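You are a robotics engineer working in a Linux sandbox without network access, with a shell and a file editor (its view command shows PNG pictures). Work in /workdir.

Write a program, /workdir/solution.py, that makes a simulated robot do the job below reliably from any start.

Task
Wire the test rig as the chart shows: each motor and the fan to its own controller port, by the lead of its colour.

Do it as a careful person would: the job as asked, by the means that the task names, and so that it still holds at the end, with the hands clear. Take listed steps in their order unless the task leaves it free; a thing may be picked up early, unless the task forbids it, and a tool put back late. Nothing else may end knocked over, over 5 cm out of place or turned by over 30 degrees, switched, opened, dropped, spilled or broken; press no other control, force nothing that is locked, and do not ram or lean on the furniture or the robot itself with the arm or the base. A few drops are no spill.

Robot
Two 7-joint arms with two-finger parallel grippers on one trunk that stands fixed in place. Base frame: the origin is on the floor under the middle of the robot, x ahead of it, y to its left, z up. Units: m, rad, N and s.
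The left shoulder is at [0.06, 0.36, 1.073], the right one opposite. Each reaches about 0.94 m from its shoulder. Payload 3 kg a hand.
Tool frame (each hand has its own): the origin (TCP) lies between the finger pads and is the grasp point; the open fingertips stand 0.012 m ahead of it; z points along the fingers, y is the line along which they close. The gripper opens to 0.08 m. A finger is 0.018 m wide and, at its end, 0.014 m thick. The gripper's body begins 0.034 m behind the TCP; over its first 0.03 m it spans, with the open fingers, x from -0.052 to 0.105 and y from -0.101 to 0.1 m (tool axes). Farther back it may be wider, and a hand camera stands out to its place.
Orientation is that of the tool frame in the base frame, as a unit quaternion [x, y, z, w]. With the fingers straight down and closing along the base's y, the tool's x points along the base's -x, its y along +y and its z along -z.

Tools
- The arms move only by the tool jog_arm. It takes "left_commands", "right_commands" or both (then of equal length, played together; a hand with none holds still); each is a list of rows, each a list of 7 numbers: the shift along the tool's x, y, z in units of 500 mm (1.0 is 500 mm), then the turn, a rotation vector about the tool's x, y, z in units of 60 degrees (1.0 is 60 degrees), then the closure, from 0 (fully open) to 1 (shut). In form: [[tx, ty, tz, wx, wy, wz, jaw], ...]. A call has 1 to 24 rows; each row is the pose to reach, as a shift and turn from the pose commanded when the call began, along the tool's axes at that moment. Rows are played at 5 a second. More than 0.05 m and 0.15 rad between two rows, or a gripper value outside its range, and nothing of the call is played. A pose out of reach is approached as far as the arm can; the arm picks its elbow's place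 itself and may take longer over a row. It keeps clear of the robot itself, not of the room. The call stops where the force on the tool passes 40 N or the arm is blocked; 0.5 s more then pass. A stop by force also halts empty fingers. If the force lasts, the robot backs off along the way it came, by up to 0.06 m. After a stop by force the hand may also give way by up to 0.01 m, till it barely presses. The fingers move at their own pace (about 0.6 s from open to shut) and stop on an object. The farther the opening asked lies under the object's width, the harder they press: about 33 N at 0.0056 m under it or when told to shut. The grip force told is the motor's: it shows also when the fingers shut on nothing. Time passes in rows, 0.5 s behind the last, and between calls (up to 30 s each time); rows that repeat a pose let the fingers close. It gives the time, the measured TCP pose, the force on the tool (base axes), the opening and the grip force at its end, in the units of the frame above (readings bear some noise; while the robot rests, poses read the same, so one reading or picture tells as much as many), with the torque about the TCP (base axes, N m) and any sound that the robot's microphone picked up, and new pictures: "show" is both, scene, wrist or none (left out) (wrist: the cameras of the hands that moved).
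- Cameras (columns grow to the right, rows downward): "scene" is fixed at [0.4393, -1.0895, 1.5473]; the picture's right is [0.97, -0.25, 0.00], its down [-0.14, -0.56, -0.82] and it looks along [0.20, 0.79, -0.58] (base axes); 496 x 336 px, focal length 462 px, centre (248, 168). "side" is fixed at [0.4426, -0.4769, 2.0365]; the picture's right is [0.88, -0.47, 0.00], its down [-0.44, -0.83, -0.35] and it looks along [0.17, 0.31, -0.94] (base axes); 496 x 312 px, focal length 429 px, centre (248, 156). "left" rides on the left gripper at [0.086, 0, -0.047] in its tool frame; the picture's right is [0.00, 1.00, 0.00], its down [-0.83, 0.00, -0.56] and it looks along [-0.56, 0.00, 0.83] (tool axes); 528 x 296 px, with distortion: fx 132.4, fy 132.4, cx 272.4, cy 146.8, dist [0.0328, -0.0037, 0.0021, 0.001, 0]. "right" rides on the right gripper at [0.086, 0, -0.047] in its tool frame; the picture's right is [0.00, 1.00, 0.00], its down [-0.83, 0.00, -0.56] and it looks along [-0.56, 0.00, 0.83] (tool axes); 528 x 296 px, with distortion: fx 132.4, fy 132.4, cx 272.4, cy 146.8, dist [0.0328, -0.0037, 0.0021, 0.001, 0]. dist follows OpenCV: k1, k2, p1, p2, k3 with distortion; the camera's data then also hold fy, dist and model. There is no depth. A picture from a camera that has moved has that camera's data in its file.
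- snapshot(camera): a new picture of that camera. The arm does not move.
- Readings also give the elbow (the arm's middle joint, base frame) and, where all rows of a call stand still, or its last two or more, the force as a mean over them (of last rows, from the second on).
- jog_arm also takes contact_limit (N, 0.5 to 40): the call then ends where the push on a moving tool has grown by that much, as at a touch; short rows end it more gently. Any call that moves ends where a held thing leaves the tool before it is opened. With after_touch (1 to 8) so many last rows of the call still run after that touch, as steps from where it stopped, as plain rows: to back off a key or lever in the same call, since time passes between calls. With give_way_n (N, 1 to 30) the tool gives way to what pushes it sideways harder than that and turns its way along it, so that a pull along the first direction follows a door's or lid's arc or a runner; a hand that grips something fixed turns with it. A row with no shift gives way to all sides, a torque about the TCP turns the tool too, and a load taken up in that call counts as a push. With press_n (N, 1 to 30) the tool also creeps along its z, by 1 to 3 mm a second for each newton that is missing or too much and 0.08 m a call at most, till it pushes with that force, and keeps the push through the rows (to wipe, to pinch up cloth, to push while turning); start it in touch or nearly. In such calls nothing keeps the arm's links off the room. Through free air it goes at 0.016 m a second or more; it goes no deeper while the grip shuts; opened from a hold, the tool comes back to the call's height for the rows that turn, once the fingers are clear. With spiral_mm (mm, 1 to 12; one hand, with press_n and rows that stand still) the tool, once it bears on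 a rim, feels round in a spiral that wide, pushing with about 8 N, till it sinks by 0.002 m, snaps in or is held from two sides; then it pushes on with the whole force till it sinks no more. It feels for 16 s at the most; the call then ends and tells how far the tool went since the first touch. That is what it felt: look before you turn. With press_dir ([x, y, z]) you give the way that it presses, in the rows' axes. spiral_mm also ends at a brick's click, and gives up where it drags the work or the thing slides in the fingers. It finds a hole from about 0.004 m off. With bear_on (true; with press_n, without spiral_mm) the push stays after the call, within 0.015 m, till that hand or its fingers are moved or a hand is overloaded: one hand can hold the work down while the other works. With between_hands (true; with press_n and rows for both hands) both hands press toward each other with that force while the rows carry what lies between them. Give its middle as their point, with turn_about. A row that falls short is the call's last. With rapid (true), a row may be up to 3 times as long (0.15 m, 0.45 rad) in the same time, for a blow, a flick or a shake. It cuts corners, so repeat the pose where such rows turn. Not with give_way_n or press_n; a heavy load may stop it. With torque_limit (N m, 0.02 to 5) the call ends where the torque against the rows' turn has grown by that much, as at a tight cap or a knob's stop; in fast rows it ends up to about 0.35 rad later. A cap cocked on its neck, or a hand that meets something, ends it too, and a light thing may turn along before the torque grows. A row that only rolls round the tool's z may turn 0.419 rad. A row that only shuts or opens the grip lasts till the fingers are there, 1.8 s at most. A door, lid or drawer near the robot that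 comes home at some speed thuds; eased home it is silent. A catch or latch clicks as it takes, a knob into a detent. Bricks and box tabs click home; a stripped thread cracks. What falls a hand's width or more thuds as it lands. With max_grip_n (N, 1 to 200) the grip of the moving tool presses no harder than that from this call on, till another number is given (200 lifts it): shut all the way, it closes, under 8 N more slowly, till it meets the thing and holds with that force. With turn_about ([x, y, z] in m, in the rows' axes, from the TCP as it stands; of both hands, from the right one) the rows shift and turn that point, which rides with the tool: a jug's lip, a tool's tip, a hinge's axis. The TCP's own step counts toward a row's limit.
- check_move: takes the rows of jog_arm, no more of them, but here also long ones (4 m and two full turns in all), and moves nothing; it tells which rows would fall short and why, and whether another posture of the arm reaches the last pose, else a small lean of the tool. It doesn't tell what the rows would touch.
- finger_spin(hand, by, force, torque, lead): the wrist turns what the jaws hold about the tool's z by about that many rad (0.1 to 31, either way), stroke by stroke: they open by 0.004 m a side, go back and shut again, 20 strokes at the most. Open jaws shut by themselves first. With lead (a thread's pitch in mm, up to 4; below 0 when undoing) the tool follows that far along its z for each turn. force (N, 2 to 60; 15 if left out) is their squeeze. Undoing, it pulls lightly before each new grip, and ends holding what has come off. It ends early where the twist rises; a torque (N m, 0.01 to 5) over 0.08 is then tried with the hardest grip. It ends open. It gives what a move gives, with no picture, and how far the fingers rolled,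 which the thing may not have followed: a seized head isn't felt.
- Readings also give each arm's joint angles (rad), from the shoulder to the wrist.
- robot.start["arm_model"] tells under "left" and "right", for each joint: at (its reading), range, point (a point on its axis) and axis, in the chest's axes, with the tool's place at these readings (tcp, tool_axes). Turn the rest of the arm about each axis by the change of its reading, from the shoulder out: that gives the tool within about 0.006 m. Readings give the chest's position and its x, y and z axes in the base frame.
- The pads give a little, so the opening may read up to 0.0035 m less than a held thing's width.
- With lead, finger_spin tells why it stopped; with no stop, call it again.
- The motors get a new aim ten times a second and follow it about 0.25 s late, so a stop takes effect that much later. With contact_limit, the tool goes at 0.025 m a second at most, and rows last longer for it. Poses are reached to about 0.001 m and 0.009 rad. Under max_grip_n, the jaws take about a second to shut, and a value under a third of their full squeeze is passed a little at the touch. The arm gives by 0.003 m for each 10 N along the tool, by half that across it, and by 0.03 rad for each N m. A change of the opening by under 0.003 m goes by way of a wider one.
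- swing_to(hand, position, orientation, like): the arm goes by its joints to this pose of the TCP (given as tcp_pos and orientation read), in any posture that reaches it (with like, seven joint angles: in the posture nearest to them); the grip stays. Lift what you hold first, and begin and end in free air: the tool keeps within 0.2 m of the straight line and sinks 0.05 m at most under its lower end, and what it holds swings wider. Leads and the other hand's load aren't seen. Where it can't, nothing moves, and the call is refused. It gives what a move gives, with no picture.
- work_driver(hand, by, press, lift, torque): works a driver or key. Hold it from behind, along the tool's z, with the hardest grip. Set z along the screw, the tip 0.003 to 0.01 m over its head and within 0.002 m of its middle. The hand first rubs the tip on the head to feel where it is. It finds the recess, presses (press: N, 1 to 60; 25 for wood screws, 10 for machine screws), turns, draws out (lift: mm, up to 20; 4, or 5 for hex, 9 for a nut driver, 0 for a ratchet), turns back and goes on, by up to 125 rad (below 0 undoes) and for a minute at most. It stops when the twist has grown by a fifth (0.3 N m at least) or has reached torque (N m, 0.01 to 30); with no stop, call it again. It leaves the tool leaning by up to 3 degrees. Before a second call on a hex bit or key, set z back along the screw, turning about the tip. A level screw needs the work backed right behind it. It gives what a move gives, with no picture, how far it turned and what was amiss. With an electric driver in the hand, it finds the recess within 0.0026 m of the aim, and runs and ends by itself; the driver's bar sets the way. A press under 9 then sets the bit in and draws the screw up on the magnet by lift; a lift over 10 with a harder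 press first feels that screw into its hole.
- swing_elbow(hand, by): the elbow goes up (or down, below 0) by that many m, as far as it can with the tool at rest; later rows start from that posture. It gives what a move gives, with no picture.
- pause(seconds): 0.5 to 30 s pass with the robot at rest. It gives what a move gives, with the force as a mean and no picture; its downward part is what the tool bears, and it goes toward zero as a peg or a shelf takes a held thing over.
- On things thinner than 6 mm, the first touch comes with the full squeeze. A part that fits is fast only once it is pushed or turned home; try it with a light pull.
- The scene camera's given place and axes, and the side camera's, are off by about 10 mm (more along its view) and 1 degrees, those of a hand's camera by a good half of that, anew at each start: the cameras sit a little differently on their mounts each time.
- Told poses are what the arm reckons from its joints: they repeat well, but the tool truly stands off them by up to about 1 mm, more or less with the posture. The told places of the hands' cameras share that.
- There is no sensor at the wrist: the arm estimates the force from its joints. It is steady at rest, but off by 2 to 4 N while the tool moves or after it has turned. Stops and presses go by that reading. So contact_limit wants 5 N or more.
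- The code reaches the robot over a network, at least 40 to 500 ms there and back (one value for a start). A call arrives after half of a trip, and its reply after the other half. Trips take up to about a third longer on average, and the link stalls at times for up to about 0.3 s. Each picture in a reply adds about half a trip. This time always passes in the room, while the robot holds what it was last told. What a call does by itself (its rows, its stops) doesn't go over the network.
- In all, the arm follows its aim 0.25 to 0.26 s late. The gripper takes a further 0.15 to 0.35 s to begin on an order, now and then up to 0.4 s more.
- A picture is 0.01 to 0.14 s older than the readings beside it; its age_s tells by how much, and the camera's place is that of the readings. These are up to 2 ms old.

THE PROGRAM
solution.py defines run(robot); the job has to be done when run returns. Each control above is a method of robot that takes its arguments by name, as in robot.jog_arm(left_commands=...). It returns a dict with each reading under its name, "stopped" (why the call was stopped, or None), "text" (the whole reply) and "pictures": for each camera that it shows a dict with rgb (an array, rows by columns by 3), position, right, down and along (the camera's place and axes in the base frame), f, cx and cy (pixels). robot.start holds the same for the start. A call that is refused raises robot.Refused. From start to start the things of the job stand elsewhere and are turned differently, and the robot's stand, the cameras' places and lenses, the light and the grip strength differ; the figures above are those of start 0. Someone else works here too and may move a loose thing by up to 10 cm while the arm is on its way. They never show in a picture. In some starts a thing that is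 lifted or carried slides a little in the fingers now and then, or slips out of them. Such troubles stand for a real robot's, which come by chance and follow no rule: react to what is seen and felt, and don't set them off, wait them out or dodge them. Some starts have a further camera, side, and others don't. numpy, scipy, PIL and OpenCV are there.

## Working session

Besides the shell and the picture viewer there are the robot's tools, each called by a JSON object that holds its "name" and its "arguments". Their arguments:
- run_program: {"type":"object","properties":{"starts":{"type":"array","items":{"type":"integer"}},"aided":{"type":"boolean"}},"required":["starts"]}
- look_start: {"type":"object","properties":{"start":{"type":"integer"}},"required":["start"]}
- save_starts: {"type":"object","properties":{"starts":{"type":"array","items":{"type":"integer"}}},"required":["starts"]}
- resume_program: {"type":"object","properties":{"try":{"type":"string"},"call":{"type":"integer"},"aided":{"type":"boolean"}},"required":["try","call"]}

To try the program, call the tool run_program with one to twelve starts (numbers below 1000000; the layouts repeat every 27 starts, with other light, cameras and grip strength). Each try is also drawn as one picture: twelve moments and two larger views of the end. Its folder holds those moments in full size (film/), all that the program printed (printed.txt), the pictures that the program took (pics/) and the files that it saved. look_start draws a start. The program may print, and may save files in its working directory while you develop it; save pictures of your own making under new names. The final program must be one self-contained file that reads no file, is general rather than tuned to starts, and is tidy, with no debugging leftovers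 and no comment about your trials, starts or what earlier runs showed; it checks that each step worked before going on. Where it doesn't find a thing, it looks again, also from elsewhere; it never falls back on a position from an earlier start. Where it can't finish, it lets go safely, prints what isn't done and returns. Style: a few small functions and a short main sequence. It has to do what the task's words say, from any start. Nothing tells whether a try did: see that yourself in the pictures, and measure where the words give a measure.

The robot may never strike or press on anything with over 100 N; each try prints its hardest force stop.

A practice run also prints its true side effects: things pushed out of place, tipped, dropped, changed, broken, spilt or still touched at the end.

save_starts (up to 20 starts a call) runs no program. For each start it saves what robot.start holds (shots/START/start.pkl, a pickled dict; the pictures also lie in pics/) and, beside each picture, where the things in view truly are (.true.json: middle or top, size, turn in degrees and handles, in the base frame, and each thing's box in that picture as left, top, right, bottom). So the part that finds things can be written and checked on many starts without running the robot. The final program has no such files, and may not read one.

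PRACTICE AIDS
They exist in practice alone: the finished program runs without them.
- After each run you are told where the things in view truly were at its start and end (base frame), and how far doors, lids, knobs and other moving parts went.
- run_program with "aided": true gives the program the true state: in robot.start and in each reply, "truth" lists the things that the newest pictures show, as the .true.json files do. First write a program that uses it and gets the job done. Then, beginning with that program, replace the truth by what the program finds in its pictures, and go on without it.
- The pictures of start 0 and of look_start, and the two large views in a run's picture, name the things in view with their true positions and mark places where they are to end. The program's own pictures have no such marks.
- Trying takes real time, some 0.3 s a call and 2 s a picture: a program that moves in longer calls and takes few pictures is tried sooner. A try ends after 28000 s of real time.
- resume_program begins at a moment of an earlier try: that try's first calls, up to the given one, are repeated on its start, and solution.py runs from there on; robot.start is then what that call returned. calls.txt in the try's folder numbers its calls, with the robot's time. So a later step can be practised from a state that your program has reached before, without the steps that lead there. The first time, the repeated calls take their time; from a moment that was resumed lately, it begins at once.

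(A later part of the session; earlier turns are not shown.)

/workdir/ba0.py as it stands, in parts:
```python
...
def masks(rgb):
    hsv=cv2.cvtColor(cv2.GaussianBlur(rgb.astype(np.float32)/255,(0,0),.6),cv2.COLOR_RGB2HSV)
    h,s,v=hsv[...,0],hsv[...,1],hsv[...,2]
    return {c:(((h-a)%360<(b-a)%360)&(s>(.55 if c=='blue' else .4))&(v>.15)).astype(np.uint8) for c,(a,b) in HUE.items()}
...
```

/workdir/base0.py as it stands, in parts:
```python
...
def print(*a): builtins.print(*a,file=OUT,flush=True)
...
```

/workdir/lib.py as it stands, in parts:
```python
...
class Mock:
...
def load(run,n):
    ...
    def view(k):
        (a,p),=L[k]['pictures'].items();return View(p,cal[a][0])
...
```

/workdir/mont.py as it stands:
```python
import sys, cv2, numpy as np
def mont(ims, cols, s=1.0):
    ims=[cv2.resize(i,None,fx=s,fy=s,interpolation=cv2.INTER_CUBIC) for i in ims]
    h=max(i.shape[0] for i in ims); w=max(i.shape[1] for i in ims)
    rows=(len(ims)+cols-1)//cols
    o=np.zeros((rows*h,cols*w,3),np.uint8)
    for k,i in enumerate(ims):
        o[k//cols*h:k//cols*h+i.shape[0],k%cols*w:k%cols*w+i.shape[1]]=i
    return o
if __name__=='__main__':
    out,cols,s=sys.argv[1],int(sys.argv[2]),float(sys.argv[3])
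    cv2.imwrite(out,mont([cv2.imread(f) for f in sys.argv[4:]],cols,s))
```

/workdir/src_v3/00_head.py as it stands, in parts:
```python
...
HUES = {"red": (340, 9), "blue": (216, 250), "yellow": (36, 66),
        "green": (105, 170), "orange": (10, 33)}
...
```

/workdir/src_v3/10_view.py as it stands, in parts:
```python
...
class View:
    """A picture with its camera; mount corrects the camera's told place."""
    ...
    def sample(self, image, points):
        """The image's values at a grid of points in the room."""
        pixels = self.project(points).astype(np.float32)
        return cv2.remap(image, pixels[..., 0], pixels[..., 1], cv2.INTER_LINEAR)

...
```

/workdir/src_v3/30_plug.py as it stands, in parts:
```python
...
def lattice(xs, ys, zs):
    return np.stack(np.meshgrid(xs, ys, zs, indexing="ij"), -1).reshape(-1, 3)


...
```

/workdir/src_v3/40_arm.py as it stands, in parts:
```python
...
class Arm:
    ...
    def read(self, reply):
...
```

View /workdir/v/a.png

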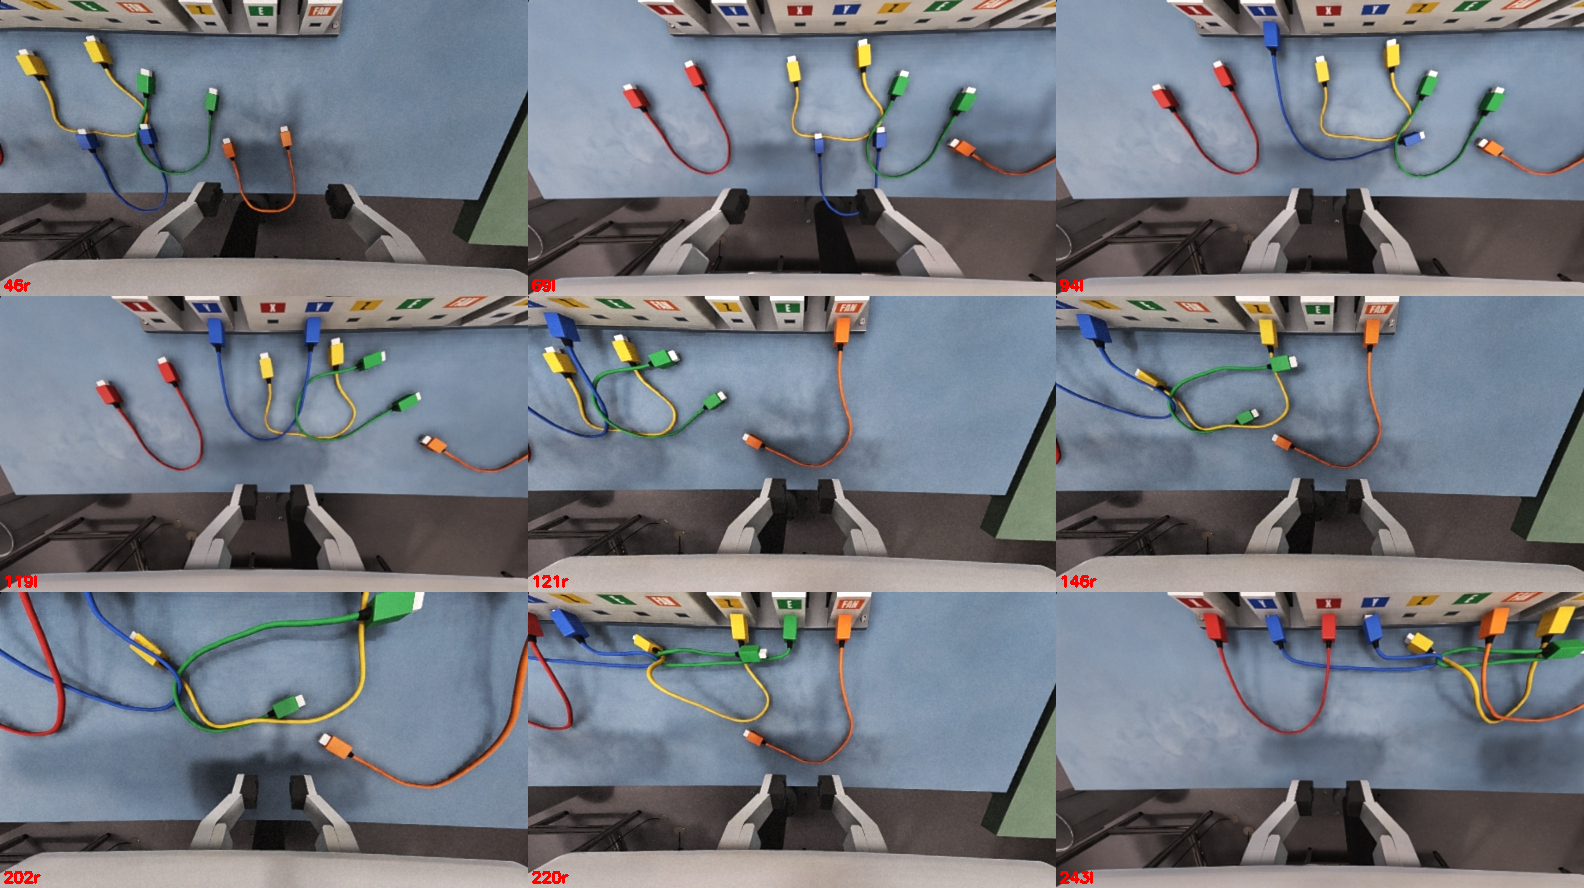

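```bash
cd /workdir; python sm.py 010_start{1,2,4,5,6,9,12,14,15,19,26} | grep -v "k0.[01][0-9] .* OK$" | sed 's/ wall.*//; s/TROUBLE the/T:/' | cut -c1-250
```

```text
== 010_start1
[144] R orange 6: @0.772 -0.278 -2° c1.85 e0.15 k0.00 yaw-0 cord-35 STAGE 0.715 -0.235 0 w2.5
[192] R orange 6: @0.728 -0.211 -4° c0.34 e0.12 k0.22 yaw-4 entry[ -2. -20.]  w15.0 held(-0.8 0.7 1°) push 4s(0.5 0.2 -0.1) OK
[290] L red 2: @0.644 0.153 -50° cov0.12 c0.37 e0.15 k0.22 yaw-50 entry[-16. 19.]  w15.0 held(-0.4 0.2 -1°) push 5s(0.3 -0.3 0.6) OK END 11
== 010_start2
 BADFIND orange 0.708 -0.528 52 [ 0.6 -7.1 -0.1 0. 0. 32.1]
[46] R green 8: @0.764 -0.283 6° w15.2 held(0.2 1.4 -0°) push 4s(0.9 -0.4 0.5) OK MISSING {9}
[75] R yellow 7: @0.773 -0.145 8° c1.85 e0.15 k0.00 yaw12 cord-35 STAGE 0.715 -0.172 1 w2.8 BADFIND orange 0.708 -0.529 52 [ 0.4 -7.5 -0.1 0. 0. 32.1]
[246] L red 2: @0.746 0.102 42° mis0.26 c1.90 e0.20 k0.00 yaw39 cord-45 STAGE 0.715 -0.029 8 w2.4
[292] L blue 1: @0.657 0.037 4° c0.44 e0.00 k0.44 yaw4  w15.2 held(-0.7 -0.9 -0°) push 9s(1.5 0.7 2.3) OK
[316] R blue 3: @0.668 -0.082 -45° w15.2 held(-1.0 2.1 -1°) push 4s(0.9 0.3 -0.1) OK MISSING {6} MISSING {6} END 12
== 010_start4
[217] L red 2: @0.639 0.123 -74° c0.33 e0.12 k0.21 yaw-74 entry[19. 5.]  w15.1 held(-0.9 0.3 1°) push 7s(0.3 0.0 1.6) OK
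[266] R green 5: @0.661 -0.027 61° mis0.28 cov0.27 c0.70 e0.21 k0.49 yaw61 entry[-31. 17.]  w15.1 held(-1.0 0.8 0°) push 5s(1.2 -0.3 1.0) OK END 10
== 010_start5
[217] R yellow 4: @0.751 0.013 42° cov0.09 c2.18 e0.48 k0.00 yaw35 cord-70 entry[-20. -14.] STAGE 0.714 -0.049 8 w2.1
[263] L red 2: @0.656 0.091 -23° c0.61 e0.12 k0.49 yaw-23 entry[ 8. 18.]  w15.1 held(1.5 0.2 2°) push 5s(0.1 -0.8 0.6) OK
[288] L red 0: @0.658 0.275 68° w15.1 held(0.3 -0.0 -2°) push 12s(1.6 -1.1 0.1) OK END 11
== 010_start6
[119] R green 5: @0.742 -0.127 26° z0.7467 up-6.1 c1.85 e0.15 k0.00 yaw25 cord-35 STAGE 0.715 -0.116 5 w2.8
[190] R orange 9: @0.760 -0.324 -41° c2.21 e0.51 k0.00 yaw-20 cord-35 STAGE 0.715 -0.276 -8 w2.8
[309] R blue 3: @0.622 -0.037 -74° w15.2 held(-0.4 2.3 -1°) push 5s(0.8 0.1 0.0) OK END 12
== 010_start9
[96] R orange 6: @0.642 -0.263 26° cov0.03 c0.79 e0.15 k0.64 yaw26 entry[-23. -11.]  w15.0 held(7.9 1.7 -1°) <110:row 8: touch> push 9s(-7.3 -0.3 -0.2) OK
[145] R blue 3: @0.771 0.104 16° c1.85 e0.15 k0.00 yaw18 cord-35 STAGE 0.715 0.059 3 w2.4
[290] R green 5: @0.690 -0.114 49° c1.03 e0.21 k0.82 yaw49 entry[-26. 23.]  w15.0 held(-0.9 1.5 1°) push 4s(0.7 -0.2 0.6) OK END 11
== 010_start12
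[242] L red 2: @0.656 0.088 27° c0.44 e0.12 k0.32 yaw27 entry[ 9. -18.]  w15.2 held(-0.2 0.3 2°) push 6s(1.7 -0.9 1.5) OK
[266] L red 0: @0.609 0.186 71° w15.2 held(-1.6 0.2 0°) push 4s(2.2 -0.6 0.7) OK END 10
== 010_start14
[96] L red 0: @0.778 0.257 31° c1.95 e0.25 k0.00 yaw27 cord-55 STAGE 0.714 0.210 6 w2.1
[240] R green 5: @0.667 -0.082 59° c0.83 e0.12 k0.71 yaw59 entry[ 17. -10.]  w15.0 held(0.4 1.1 0°) push 5s(1.5 -0.1 0.7) OK
[265] R blue 3: @0.735 -0.039 -33° c1.31 e0.20 k0.11 yaw-22 STAGE 0.714 0.022 -6 <275:row 8: touch> dz7.0 TROUBLE something is in the fingers' way
[282] R yellow 4: @0.748 0.006 44° z0.7471 up-6.2 c1.43 e0.33 k0.10 yaw39 cord-70 STAGE 0.699 -0.050 8 w2.9
[304] R blue 3: @0.736 -0.037 -38° c2.03 e0.33 k0.00 yaw-38 cord-70 STAGE 0.714 0.022 -7 w2.1
[351] R yellow 4: @0.690 -0.039 40° w15.0 held(0.6 1.7 -0°) push 9s(1.1 0.1 -0.3) OK END 14
== 010_start15
[46] R orange 9: @0.786 -0.430 28° ERR[-2.4 -0.2 -1. 0. 0. -0.3] w15.1 held(0.6 1.0 -0°) push 6s(1.5 0.8 0.4) OK
[95] L red 0: @0.653 0.163 7° w15.1 <107:row 9: the held thing left the tool> T: plug was lost or held back on the way
[163] R blue 3: @0.741 -0.108 -38° c2.16 e0.37 k0.09 yaw-41 cord-55 entry[-13. -15.] STAGE 0.714 -0.029 -7 w2.2
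[186] R blue 3: @0.702 -0.059 -36° c0.71 e0.12 k0.59 yaw-36 entry[-12. -16.]  w15.1 held(1.6 0.8 -0°) push 11s(-0.2 1.2 3.0) OK
[235] R green 8: @0.655 -0.310 -19° c0.23 e0.00 k0.23 yaw-19  w15.4 <247:row 9: the held thing left the tool> T: plug was lost or held back on the way
[328] R green 8: @0.671 -0.299 -59° cov0.27 c2.14 e0.37 k0.06 yaw-56 cord-55 entry[-17. -11.] STAGE 0.713 -0.263 -11 w2.4
[350] R green 8: @0.712 -0.273 -27° w15.4 held(0.5 2.0 4°) push 4s(1.7 0.9 0.7) OK END 14
== 010_start19
[46] L red 0: @0.773 0.234 -26° c1.85 e0.15 k0.00 yaw-26 cord-35 STAGE 0.713 0.259 -5 w2.0
[191] L blue 3: @0.654 -0.033 -4° cov0.12 c2.27 e0.56 k0.01 yaw1 cord-70 entry[-30. 25.] STAGE 0.683 0.045 0 w2.4
[310] L blue 1: @0.655 0.139 18° cov0.07 c0.60 e0.55 k0.05 yaw41 entry[-19. -16.]  w15.0 held(3.8 -0.0 -1°) push 4s(-0.9 -1.0 0.7) OK END 12
== 010_start26
[144] R yellow 4: @0.757 0.016 -14° mis0.30 cov0.12 c2.32 e0.36 k0.25 yaw-14 cord-35 entry[ -9. -34.] STAGE 0.715 -0.016 -2 dz2.3 w0.0 T: fingers did not shut on the lead alone
[162] L yellow 4: @0.761 0.025 -28° mis0.53 cov0.33 c2.15 e0.36 k0.09 yaw-24 cord-35 entry[-14. -32.] STAGE 0.714 -0.012 -5 w0.0 T: fingers did not shut on the lead alone
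[253] R green 5: @0.699 -0.139 26° cov0.10 c0.38 e0.12 k0.26 yaw26 entry[-9. 18.]  w15.1 held(0.4 1.2 -1°) push 4s(0.1 0.6 0.2) OK
[302] L yellow 4: @0.698 0.062 68° z0.7509 up-19.7 cov0.11 c0.93 e0.43 k0.50 yaw58 entry[-37. -11.]  w0.0 T: fingers did not shut on the lead alone
[321] L yellow 4: @0.695 0.057 67° z0.7485 up-8.6 c0.50 e0.47 k0.03 yaw56 entry[-25. -37.]  <332:row 1: the force on the tool passed its limit at 40 N (the readings are from after the stop)> w5.0 T: fingers did not shut on the lead alone <333:row 2: 
[340] L yellow 4: @0.692 0.062 71° cov0.05 c2.25 e0.40 k0.15 yaw70 cord-55 entry[ -8. -24.] STAGE 0.714 -0.049 13 w2.9
[363] R yellow 4: @0.716 -0.045 27° w14.8 held(1.4 1.3 0°) push 10s(0.6 0.1 0.7) OK END 15
```

```bash
cd /workdir; cat > mkinit.py <<'E'
import pickle,glob,re,os
out=pickle.load(open('init.pkl','rb')) if os.path.exists('init.pkl') else {}
for r in sorted(glob.glob('runs/0*'))[::-1]:
    s=int(r.split('start')[1])%27
    if s in out or r<'runs/007' or not os.path.exists(r+'/dbg.pkl'):continue
    D=pickle.load(open(r+'/dbg.pkl','rb'));m=re.search(r'\[(\d+)\] LOOK filled \[\]',open(r+'/out.txt').read())
    if 'cal' not in D or not m: continue
    L=pickle.load(open(r+'/log.pkl','rb'));n=int(m[1])
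    out[s]=dict(cal=D['cal'],pics=[(a,p) for d in L[n-3:n+1] for a,p in d['pictures'].items()],start={k:v for k,v in L[0].items() if k!='pictures'})
pickle.dump(out,open('init.pkl','wb'));print(sorted(out))
E
python mkinit.py; cat > t_under.py <<'E'
exec(open('lib.py').read())
I=pickle.load(open('init.pkl','rb'));ims=[]
def passes_under(view,colour):
    own=view.masks[colour]&(1-np.max([cv2.erode(view.masks[c],np.ones((2,2))) for c in HUES if c!=colour],0))
    own=cv2.morphologyEx(view.masks[colour],cv2.MORPH_OPEN,np.ones((2,2)))
    own=view.masks[colour]&cv2.dilate(own,None)
    gaps=0
    for a in np.arange(0,np.pi,0.2):
        d=np.rint(7*np.array([np.cos(a),np.sin(a)])).astype(int)
        k=cv2.line(np.zeros((15,15),np.uint8),7-d,7+d,1);k=k|k[::-1,::-1]
        gaps=gaps|cv2.morphologyEx(own,cv2.MORPH_CLOSE,k)
    return gaps&(1-cv2.dilate(own,None))
for s,o in sorted(I.items()):
    V=[View(p,o['cal'][a][0]) for a,p in o['pics']];txt=''
    for v in V:
        txt+=' |'
        for c in HUES:
            g=passes_under(v,c)
            for d in HUES:
                n=(g&v.masks[d]).sum()
                if n:txt+=f' {c[0]}<{d[0]}{n}'
    print(s,txt)
    g=lattice(.81-np.arange(200)/600,.42-np.arange(530)/600,[.746]).reshape(200,530,3)
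    A=[(v.sample(v.rgb,g)[...,::-1]*255).astype(np.uint8) for v in V];im=np.hstack([A[0][:,:252],A[1][:,252:]]);cv2.putText(im,str(s),(3,60),0,.8,(0,0,0),2);ims.append(im)
cv2.imwrite('v/a.png',mont(ims,3))
E
python t_under.py
```

```text
[0, 1, 2, 3, 4, 5, 6, 7, 9, 10, 11, 12, 13, 14, 15, 19, 21, 26]
0  | b<y10 y<y1 y<g15 g<y5 | r<r1 y<y1 y<g2 g<y1 g<g1 o<r1 o<o6
1  | r<b33 b<r4 o<o4 | r<b75 y<y1 o<o1
2  | r<r8 y<y2 | o<o3
3  | b<g11 g<y2 o<o4 | b<g11 y<g20 g<g5 o<r8 o<o4
4  | r<b2 b<r15 y<g14 g<y14 g<g1 | r<r10 r<o7 b<r5 y<y5 o<r8 o<o8
5  | b<r12 g<g1 | r<b5 o<o15
6  | y<g11 g<y4 | r<r4 y<y3 y<g2 g<g7 o<o10
7  | r<r16 y<b3 y<y9 | g<g3
9  | r<r9 y<g4 g<y3 | r<r5 o<o3
10  | r<r7 y<y1 y<g2 g<y4 | r<r3 y<g3 g<y2 o<r9 o<o22
11  | r<r3 b<b4 y<r7 y<y6 y<o8 | r<o2 y<r15 y<o9 o<r7 o<o1
12  | y<y1 | r<r1 r<b8 b<r12 o<o9
13  | y<y2 | y<y2 o<o14
14  | b<y12 y<y6 g<y18 | r<r14 b<y6 g<y15 g<g1 o<o2
15  | b<y14 | r<r1 b<b2 b<y13 y<y5 g<g3 o<o2
19  | r<r4 b<y38 y<y4 g<g2 o<o2 | r<r1 b<y25 y<o1 g<g9 o<r5 o<o1
21  | b<r12 y<g6 g<y16 | b<r21 y<g1 g<y18 o<o14
26  | r<r5 b<y10 | b<y8 y<y8 g<g4 o<r1
```

View /workdir/v/a.png

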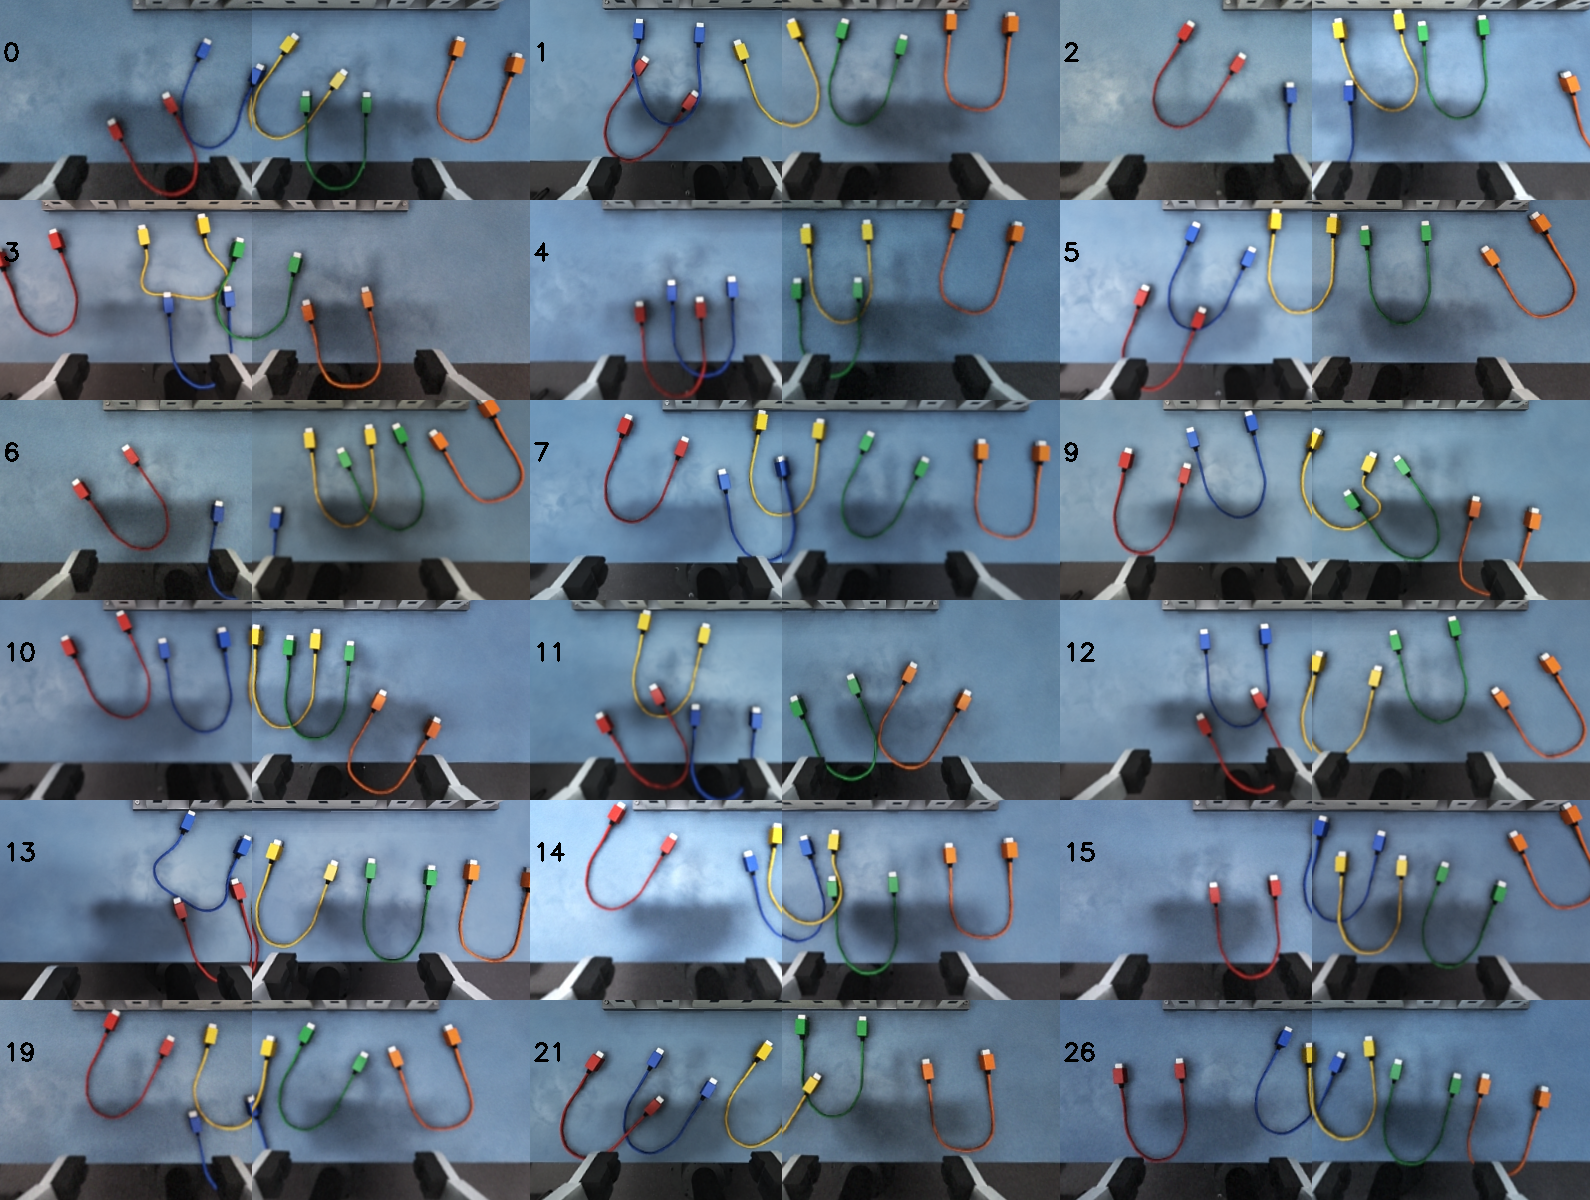

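```bash
cd /workdir && cat mk.sh && wc -l src/*.py dbg.py && cat src/00_head.py src/10_view.py src/20_rig.py
```

```text
#!/bin/bash
cd /workdir; cat dbg.py src/*.py > solution.py; python -m py_compile solution.py
   72 src/00_head.py
   81 src/10_view.py
  167 src/20_rig.py
  118 src/30_plug.py
  121 src/40_arm.py
   60 src/50_survey.py
  102 src/60_find.py
  131 src/70_plan.py
  128 src/80_hand.py
  178 src/90_job.py
   43 dbg.py
 1201 total
"""Wire the test rig: each lead goes from the device to the controller port of its colour."""
from contextlib import contextmanager
from itertools import islice, product

import cv2
import numpy as np
from scipy.optimize import least_squares
from scipy.spatial.transform import Rotation

# Hue ranges (degrees) of the leads and of the labels over their sockets.
HUES = {"red": (340, 9), "blue": (216, 250), "yellow": (36, 66),
        "green": (105, 170), "orange": (10, 33)}

BENCH_Z = 0.74                      # nominal height of the bench top; the survey refines it
SOCKET_RISE = 0.030                 # middle of a socket over the bench
LABEL_RISE = 0.022                  # middle of a label over its socket
SOCKET_SIZE = (0.013, 0.007)
LABEL_SIZE = (0.026, 0.014)
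PLUG_WIDTH, PLUG_HEIGHT = 0.016, 0.013
PLUG_NOSE = 0.0205                  # from the middle of a plug to the end of its metal tip
CORD_LENGTH = 0.30
LIFT = np.array([0.0, 0.0, 0.045])  # a plug is carried this far over the bench
TILT = np.radians(25)               # lean of the hand over a plug that it holds
PIXEL_NOISE = 0.08
POSE_NOISE = np.array([0.0002] * 3 + [0.0006] * 3)
UP = np.array([0.0, 0.0, 1.0])


class Trouble(Exception):
    """A step did not work."""


# ---------------------------------------------------------------- geometry

class Pose:
    """A rigid placement: position p and rotation matrix R."""

    def __init__(self, p=(0, 0, 0), R=None):
        self.p = np.array(p, float)
        self.R = np.eye(3) if R is None else np.array(R, float)

    def __matmul__(self, other):
        return Pose(self.place(other.p), self.R @ other.R)

    def place(self, points):
        return np.asarray(points, float) @ self.R.T + self.p

    def local(self, points):
        return (np.asarray(points, float) - self.p) @ self.R

    def inverse(self):
        return Pose(-self.p @ self.R, self.R.T)

    def shifted(self, by):
        return Pose(self.p + by, self.R)

    def nudged(self, step):
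        """The pose after a shift (first three) and a turn (last three) in its own axes."""
        return self @ Pose(step[:3], turn(step[3:6]))

    def step_to(self, other):
        return np.r_[self.local(other.p), Rotation.from_matrix(self.R.T @ other.R).as_rotvec()]

    @property
    def yaw(self):
        return np.arctan2(self.R[1, 0], self.R[0, 0])


def turn(vector):
    return cv2.Rodrigues(np.array(vector, float))[0]


# ---------------------------------------------------------------- pictures

def to_hsv(rgb):
    return cv2.cvtColor(cv2.GaussianBlur(np.float32(rgb), (0, 0), 0.6), cv2.COLOR_RGB2HSV)


def colour_masks(hsv, vivid):
    """Where the picture has each lead's colour; blue must be more vivid than the blue bench around it."""
    hue, saturation, value = cv2.split(hsv)
    hue -= (abs(hue - 45) < 20) * np.interp(value, [0.9, 1], [0, 7])        # glare turns orange yellowish
    bench = (abs(hue - 210) < 20) & (saturation > 0.12) & (value > 0.2)
    bench &= saturation < np.median(np.r_[saturation[bench], 0.35]) + 0.1
    share, total = (cv2.blur(np.float32(image), (61, 61)) for image in (bench, bench * saturation))
    floors = {"blue": (total + 0.0035) / (share + 0.01) + 0.15}
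    return {colour: np.uint8(((hue - low) % 360 < (high - low) % 360) & (value > 0.12)
                             & (saturation > floors.get(colour, vivid)))
            for colour, (low, high) in HUES.items()}


class View:
    """A picture with its camera; mount corrects the camera's told place."""

    def __init__(self, picture, mount=np.zeros(6)):
        self.rgb = picture["rgb"].astype(np.float32) / 255
        axes = np.array([picture["right"], picture["down"], picture["along"]]).T
        self.told = Pose(picture["position"], Rotation.from_matrix(axes).as_matrix())
        self.camera = self.told.nudged(mount)
        self.focal = np.array([picture["f"], picture.get("fy", picture["f"])])
        self.centre = np.array([picture["cx"], picture["cy"]]) - 0.5
        self.dist = np.array(picture.get("dist", np.zeros(5)), float)
        self.hsv = to_hsv(self.rgb)
        self.masks = colour_masks(self.hsv, 0.35)

    def project(self, points, camera=None):
        q = (camera or self.camera).local(points)
        depth = np.maximum(q[..., 2], 1e-3)
        x, y = q[..., 0] / depth, q[..., 1] / depth
        k1, k2, p1, p2, k3 = self.dist
        r = np.minimum(x * x + y * y, 6)
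        gain = 1 + r * (k1 + r * (k2 + r * k3))
        bent = [x * gain + 2 * p1 * x * y + p2 * (r + 2 * x * x),
                y * gain + 2 * p2 * x * y + p1 * (r + 2 * y * y)]
        return np.stack(bent, -1) * self.focal + self.centre

    def rays(self, pixels):
        scaled = (np.reshape(pixels, (-1, 1, 2)) - self.centre) / self.focal
        flat = cv2.undistortPoints(scaled, np.eye(3), self.dist).reshape(-1, 2)
        return np.c_[flat, np.ones(len(flat))] @ self.camera.R.T

    def at_height(self, pixels, z):
        rays = self.rays(pixels)
        return self.camera.p + rays * ((z - self.camera.p[2]) / np.minimum(rays[:, 2:], -1e-3))

    def sees(self, points):
        """Which points lie in the picture, above the part that the fingers take up."""
        pixels = self.project(points)
        limit = [self.rgb.shape[1] - 3, self.centre[1] + 0.33 * self.focal[1]]
        return np.all((pixels > 2) & (pixels < limit), axis=-1)

    def sample(self, image, points):
        """The image's values at a grid of points in the room."""
        pixels = self.project(points).astype(np.float32)
        return cv2.remap(image, pixels[..., 0], pixels[..., 1], cv2.INTER_LINEAR)

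    def others(self, colour):
        """Where the picture has leads of the other colours, with their blurred edges."""
        mask = np.max([self.masks[other] for other in HUES if other != colour], axis=0)
        return cv2.dilate(cv2.medianBlur(mask, 3), None)

    def lead(self, colour):
        """Where the picture has this lead, also where another one crosses in front of it."""
        others = self.others(colour)
        own = self.masks[colour] & (1 - others)
        bridged = cv2.morphologyEx(own, cv2.MORPH_CLOSE, cv2.getStructuringElement(cv2.MORPH_ELLIPSE, (21, 21)))
        return np.float32(own | bridged & cv2.dilate(others, None))

    def shows(self, colours, points):
        """Whether the picture has one of the colours at each point."""
        return np.any([self.sample(self.masks[colour], points[None])[0] for colour in colours], axis=0)


# ---------------------------------------------------------------- the rig

class Rig:
    """The row of sockets, numbered from the left, as one arm has measured it."""

    def __init__(self, frame, sockets):
        sockets = sorted(sockets, key=lambda socket: -socket[1])
        self.frame = frame
        self.colours = [colour for colour, _ in sockets]
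        self.along = np.array([along for _, along in sockets])
        self.seats = [frame @ Pose([-0.0125, along, 0]) for along in self.along]
        self.rest_z = frame.p[2] - SOCKET_RISE + PLUG_HEIGHT / 2

    def pair(self, colour):
        return {number for number, label in enumerate(self.colours) if label == colour}

    def joined(self, other):
        """This rig with the sockets added that only the other arm has seen."""
        theirs = zip(other.colours, self.frame.local([seat.p for seat in other.seats])[:, 1])
        added = [(colour, along) for colour, along in theirs if abs(self.along - along).min() > 0.02]
        return Rig(self.frame, list(zip(self.colours, self.along)) + added)

    def hits(self, points, filled, margin=0.0):
        """Which points lie in the rig, in the plugs that fill its sockets, or behind it at the chart."""
        depth, along, rise = np.moveaxis(self.frame.local(points) + [margin, 0, -margin], -1, 0)
        abreast = (along < self.along[0] + 0.025 + margin) & (along > self.along[-1] - 0.025 - margin)
        hit = abreast & (depth > 0) & (rise < np.where(depth < 0.025, 0.046, 0.062)) | (depth > 0.09)
        for number in filled:
            half_width = np.where(depth > -0.026, 0.009, 0.004) + margin
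            hit |= (abs(along - self.along[number]) < half_width) & (depth > -0.05) & (abs(rise) < 0.008)
        return hit


def label_masks(view):
    """Colour masks for the labels, which are paler than the leads."""
    white = np.median(np.r_[view.rgb[(view.hsv[..., 1] < 0.17) & (view.hsv[..., 2] > 0.5)], [[1, 1, 1]]], 0)
    return colour_masks(to_hsv(view.rgb * white.mean() / white), 0.24)


def label_sightings(view):
    """Colour and rough place of each label-sized patch of colour on a light grey ground."""
    grey = (view.hsv[..., 1] < 0.28) & (view.hsv[..., 2] > 0.2)
    masks = label_masks(view)
    for colour, mask in masks.items():
        solid = cv2.morphologyEx(mask, cv2.MORPH_CLOSE, np.ones((3, 9), np.uint8))
        for outline in cv2.findContours(solid, cv2.RETR_EXTERNAL, cv2.CHAIN_APPROX_NONE)[0]:
            rim = view.at_height(outline, BENCH_Z + SOCKET_RISE + LABEL_RISE)
            if len(outline) < 20 or not 0.018 < np.ptp(rim[:, 1]) < 0.06:
                continue
            patch = cv2.drawContours(np.zeros_like(solid), [outline], 0, 1, -1)
            ring = cv2.dilate(patch, None, iterations=3) > cv2.dilate(patch, None, iterations=1)
            strongest = max(masks, key=lambda name: (masks[name] * patch * view.hsv[..., 1] ** 2).sum())
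            if grey[ring].mean() > 0.7 and strongest == colour:
                yield colour, rim.mean(0)


def rough_rig(views):
    """The frame of the row of sockets (x into them) and each one's colour and place along it."""
    seen = [sighting for view in views for sighting in label_sightings(view)]
    if len(seen) < 4:
        raise Trouble("the rig's labels are not in view")
    colours, points = np.array([c for c, _ in seen]), np.array([p for _, p in seen])
    frames = [Pose(p - LABEL_RISE * UP, turn(yaw * UP))
              for p in points for yaw in np.arange(-0.4, 0.41, 0.02)]
    frame = max(frames, key=lambda f: np.exp(-(f.local(points)[:, 0] / 0.006) ** 2).sum())
    depth, along = frame.local(points).T[:2]
    sockets, left = [], abs(depth) < 0.012
    while left.any():
        alike = left & left[:, None] & (colours == colours[:, None]) & (abs(along - along[:, None]) < 0.02)
        group = max(alike, key=np.sum)
        sockets.append((str(colours[group][0]), np.median(along[group])))
        left &= abs(along - sockets[-1][1]) > np.where(colours == sockets[-1][0], 0.06, 0.02)
    return Rig(frame, sockets)


def find_rectangle(view, image, frame, middle, size, reach):
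    """Pixel of the middle of a bright rectangle on the rig's face, sought within reach of middle."""
    step, border = 0.0005, 0.003
    half = np.array(size) / 2
    across, rise = (np.arange(-n, n + 1) * step for n in np.rint((half + border + reach) / step))
    y, z = np.meshgrid(across, rise)
    grid = frame.place(middle + np.stack([0 * y, y, z], -1))
    cut = round(reach / step)
    inner = np.s_[cut:-cut, cut:-cut]
    if not view.sees(grid[inner]).all():
        return None
    shape = np.clip((half[0] - abs(y)) / 0.002 + 0.5, 0, 1) * np.clip((half[1] - abs(z)) / 0.002 + 0.5, 0, 1)
    lettering = np.ones(np.int32(1.2 * half[::-1] / step) | 1)
    solid = cv2.morphologyEx(view.sample(image, grid), cv2.MORPH_CLOSE, lettering)
    match = cv2.matchTemplate(solid, shape[inner].astype(np.float32), cv2.TM_CCOEFF_NORMED)
    row, column = np.unravel_index(match.argmax(), match.shape)
    if match.max() < 0.55 or not (0 < row < 2 * cut and 0 < column < 2 * cut):
        return None
    weight = np.maximum(match - (match.max() - 0.08), 0)
    rows, columns = np.indices(match.shape) - cut
    offset = step * np.array([0, (weight * columns).sum(), (weight * rows).sum()]) / weight.sum()
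    return view.project(frame.place(middle + offset))


def rig_marks(view, rig, reach):
    """Rows of (socket number, height over the socket, pixel) for the labels and openings seen."""
    masks, marks = label_masks(view), []
    for number, (colour, along) in enumerate(zip(rig.colours, rig.along)):
        sight = rig.frame.local(view.camera.p) - [0, along, LABEL_RISE]
        if -sight[0] < 0.2 * np.linalg.norm(sight):
            continue
        tint = np.ptp(view.rgb, axis=2) * cv2.dilate(masks[colour], None, iterations=2)
        wanted = [(LABEL_RISE, tint, LABEL_SIZE)]
        if reach < 0.006:
            wanted.append((0, -view.rgb.mean(2), SOCKET_SIZE))
        for rise, image, size in wanted:
            pixel = find_rectangle(view, image, rig.frame, np.array([0, along, rise]), size, reach)
            if pixel is not None:
                marks.append([number, rise, *pixel])
    return np.reshape(marks, (-1, 4))


def damped(error):
    """Errors in units of their spread, flattened so that outliers count for little."""
    return error / (1 + (error / 2) ** 2) ** 0.35


def adjust(views, marks, rig, mount):
    """Fit the camera's mount, the rig's frame and the sockets' places to the marks of all views."""
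    shared = 9 + len(rig.along)

    def unpack(x):
        return x[:6], rig.frame.nudged([x[6], 0, x[7], 0, 0, x[8]]), x[9:shared]

    def misfit(x):
        mount, frame, along = unpack(x)
        parts = [np.r_[mount / [0.005, 0.005, 0.012, 0.012, 0.012, 0.012], (along - rig.along) / 0.05,
                       (frame.p[2] - BENCH_Z - SOCKET_RISE) / 0.001]]
        for view, seen, jitter in zip(views, marks, x[shared:].reshape(-1, 6)):
            points = frame.place(np.c_[0 * seen[:, 0], along[seen[:, 0].astype(int)], seen[:, 1]])
            error = view.project(points, view.told.nudged(mount + jitter)) - seen[:, 2:]
            parts.append(np.r_[jitter / POSE_NOISE, damped(error.ravel() / 0.15)])
        return parts

    guess = np.r_[mount, 0, 0, 0, rig.along, np.zeros(6 * len(views))]
    row_view = np.concatenate([[k - 1] * len(part) for k, part in enumerate(misfit(guess))])
    column_view = (np.arange(len(guess)) - shared) // 6
    result = least_squares(lambda x: np.concatenate(misfit(x)), guess, x_scale=0.001, max_nfev=20,
                           jac_sparsity=(column_view < 0) | (column_view == row_view[:, None]),
                           tr_options={"atol": 1e-10, "btol": 1e-10, "maxiter": 400})
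    DBG['res'] = np.mean(abs(result.fun))  # DBG
    mount, frame, along = unpack(result.x)
    return mount, frame, list(zip(rig.colours, along))


def calibrate(views):
    """The camera's true mount, and the rig with the sockets that this camera has seen well."""
    mount, rig = np.zeros(6), rough_rig(views[1:])
    for reach in (0.02, 0.01, 0.004, 0.003):
        marks = [rig_marks(view, rig, reach) for view in views]
        mount, frame, sockets = adjust(views, marks, rig, mount)
        rig = Rig(frame, sockets)
        for view in views:
            view.camera = view.told.nudged(mount)
    sightings = np.bincount(np.concatenate(marks)[:, 0].astype(int), minlength=len(sockets))
    DBG['sight'] = sightings  # DBG
    sure = [socket for socket, count in zip(sockets, sightings) if count >= 4]
    if len(sure) < 3:
        raise Trouble("the sockets could not be measured")
    return mount, Rig(frame, sure)
```

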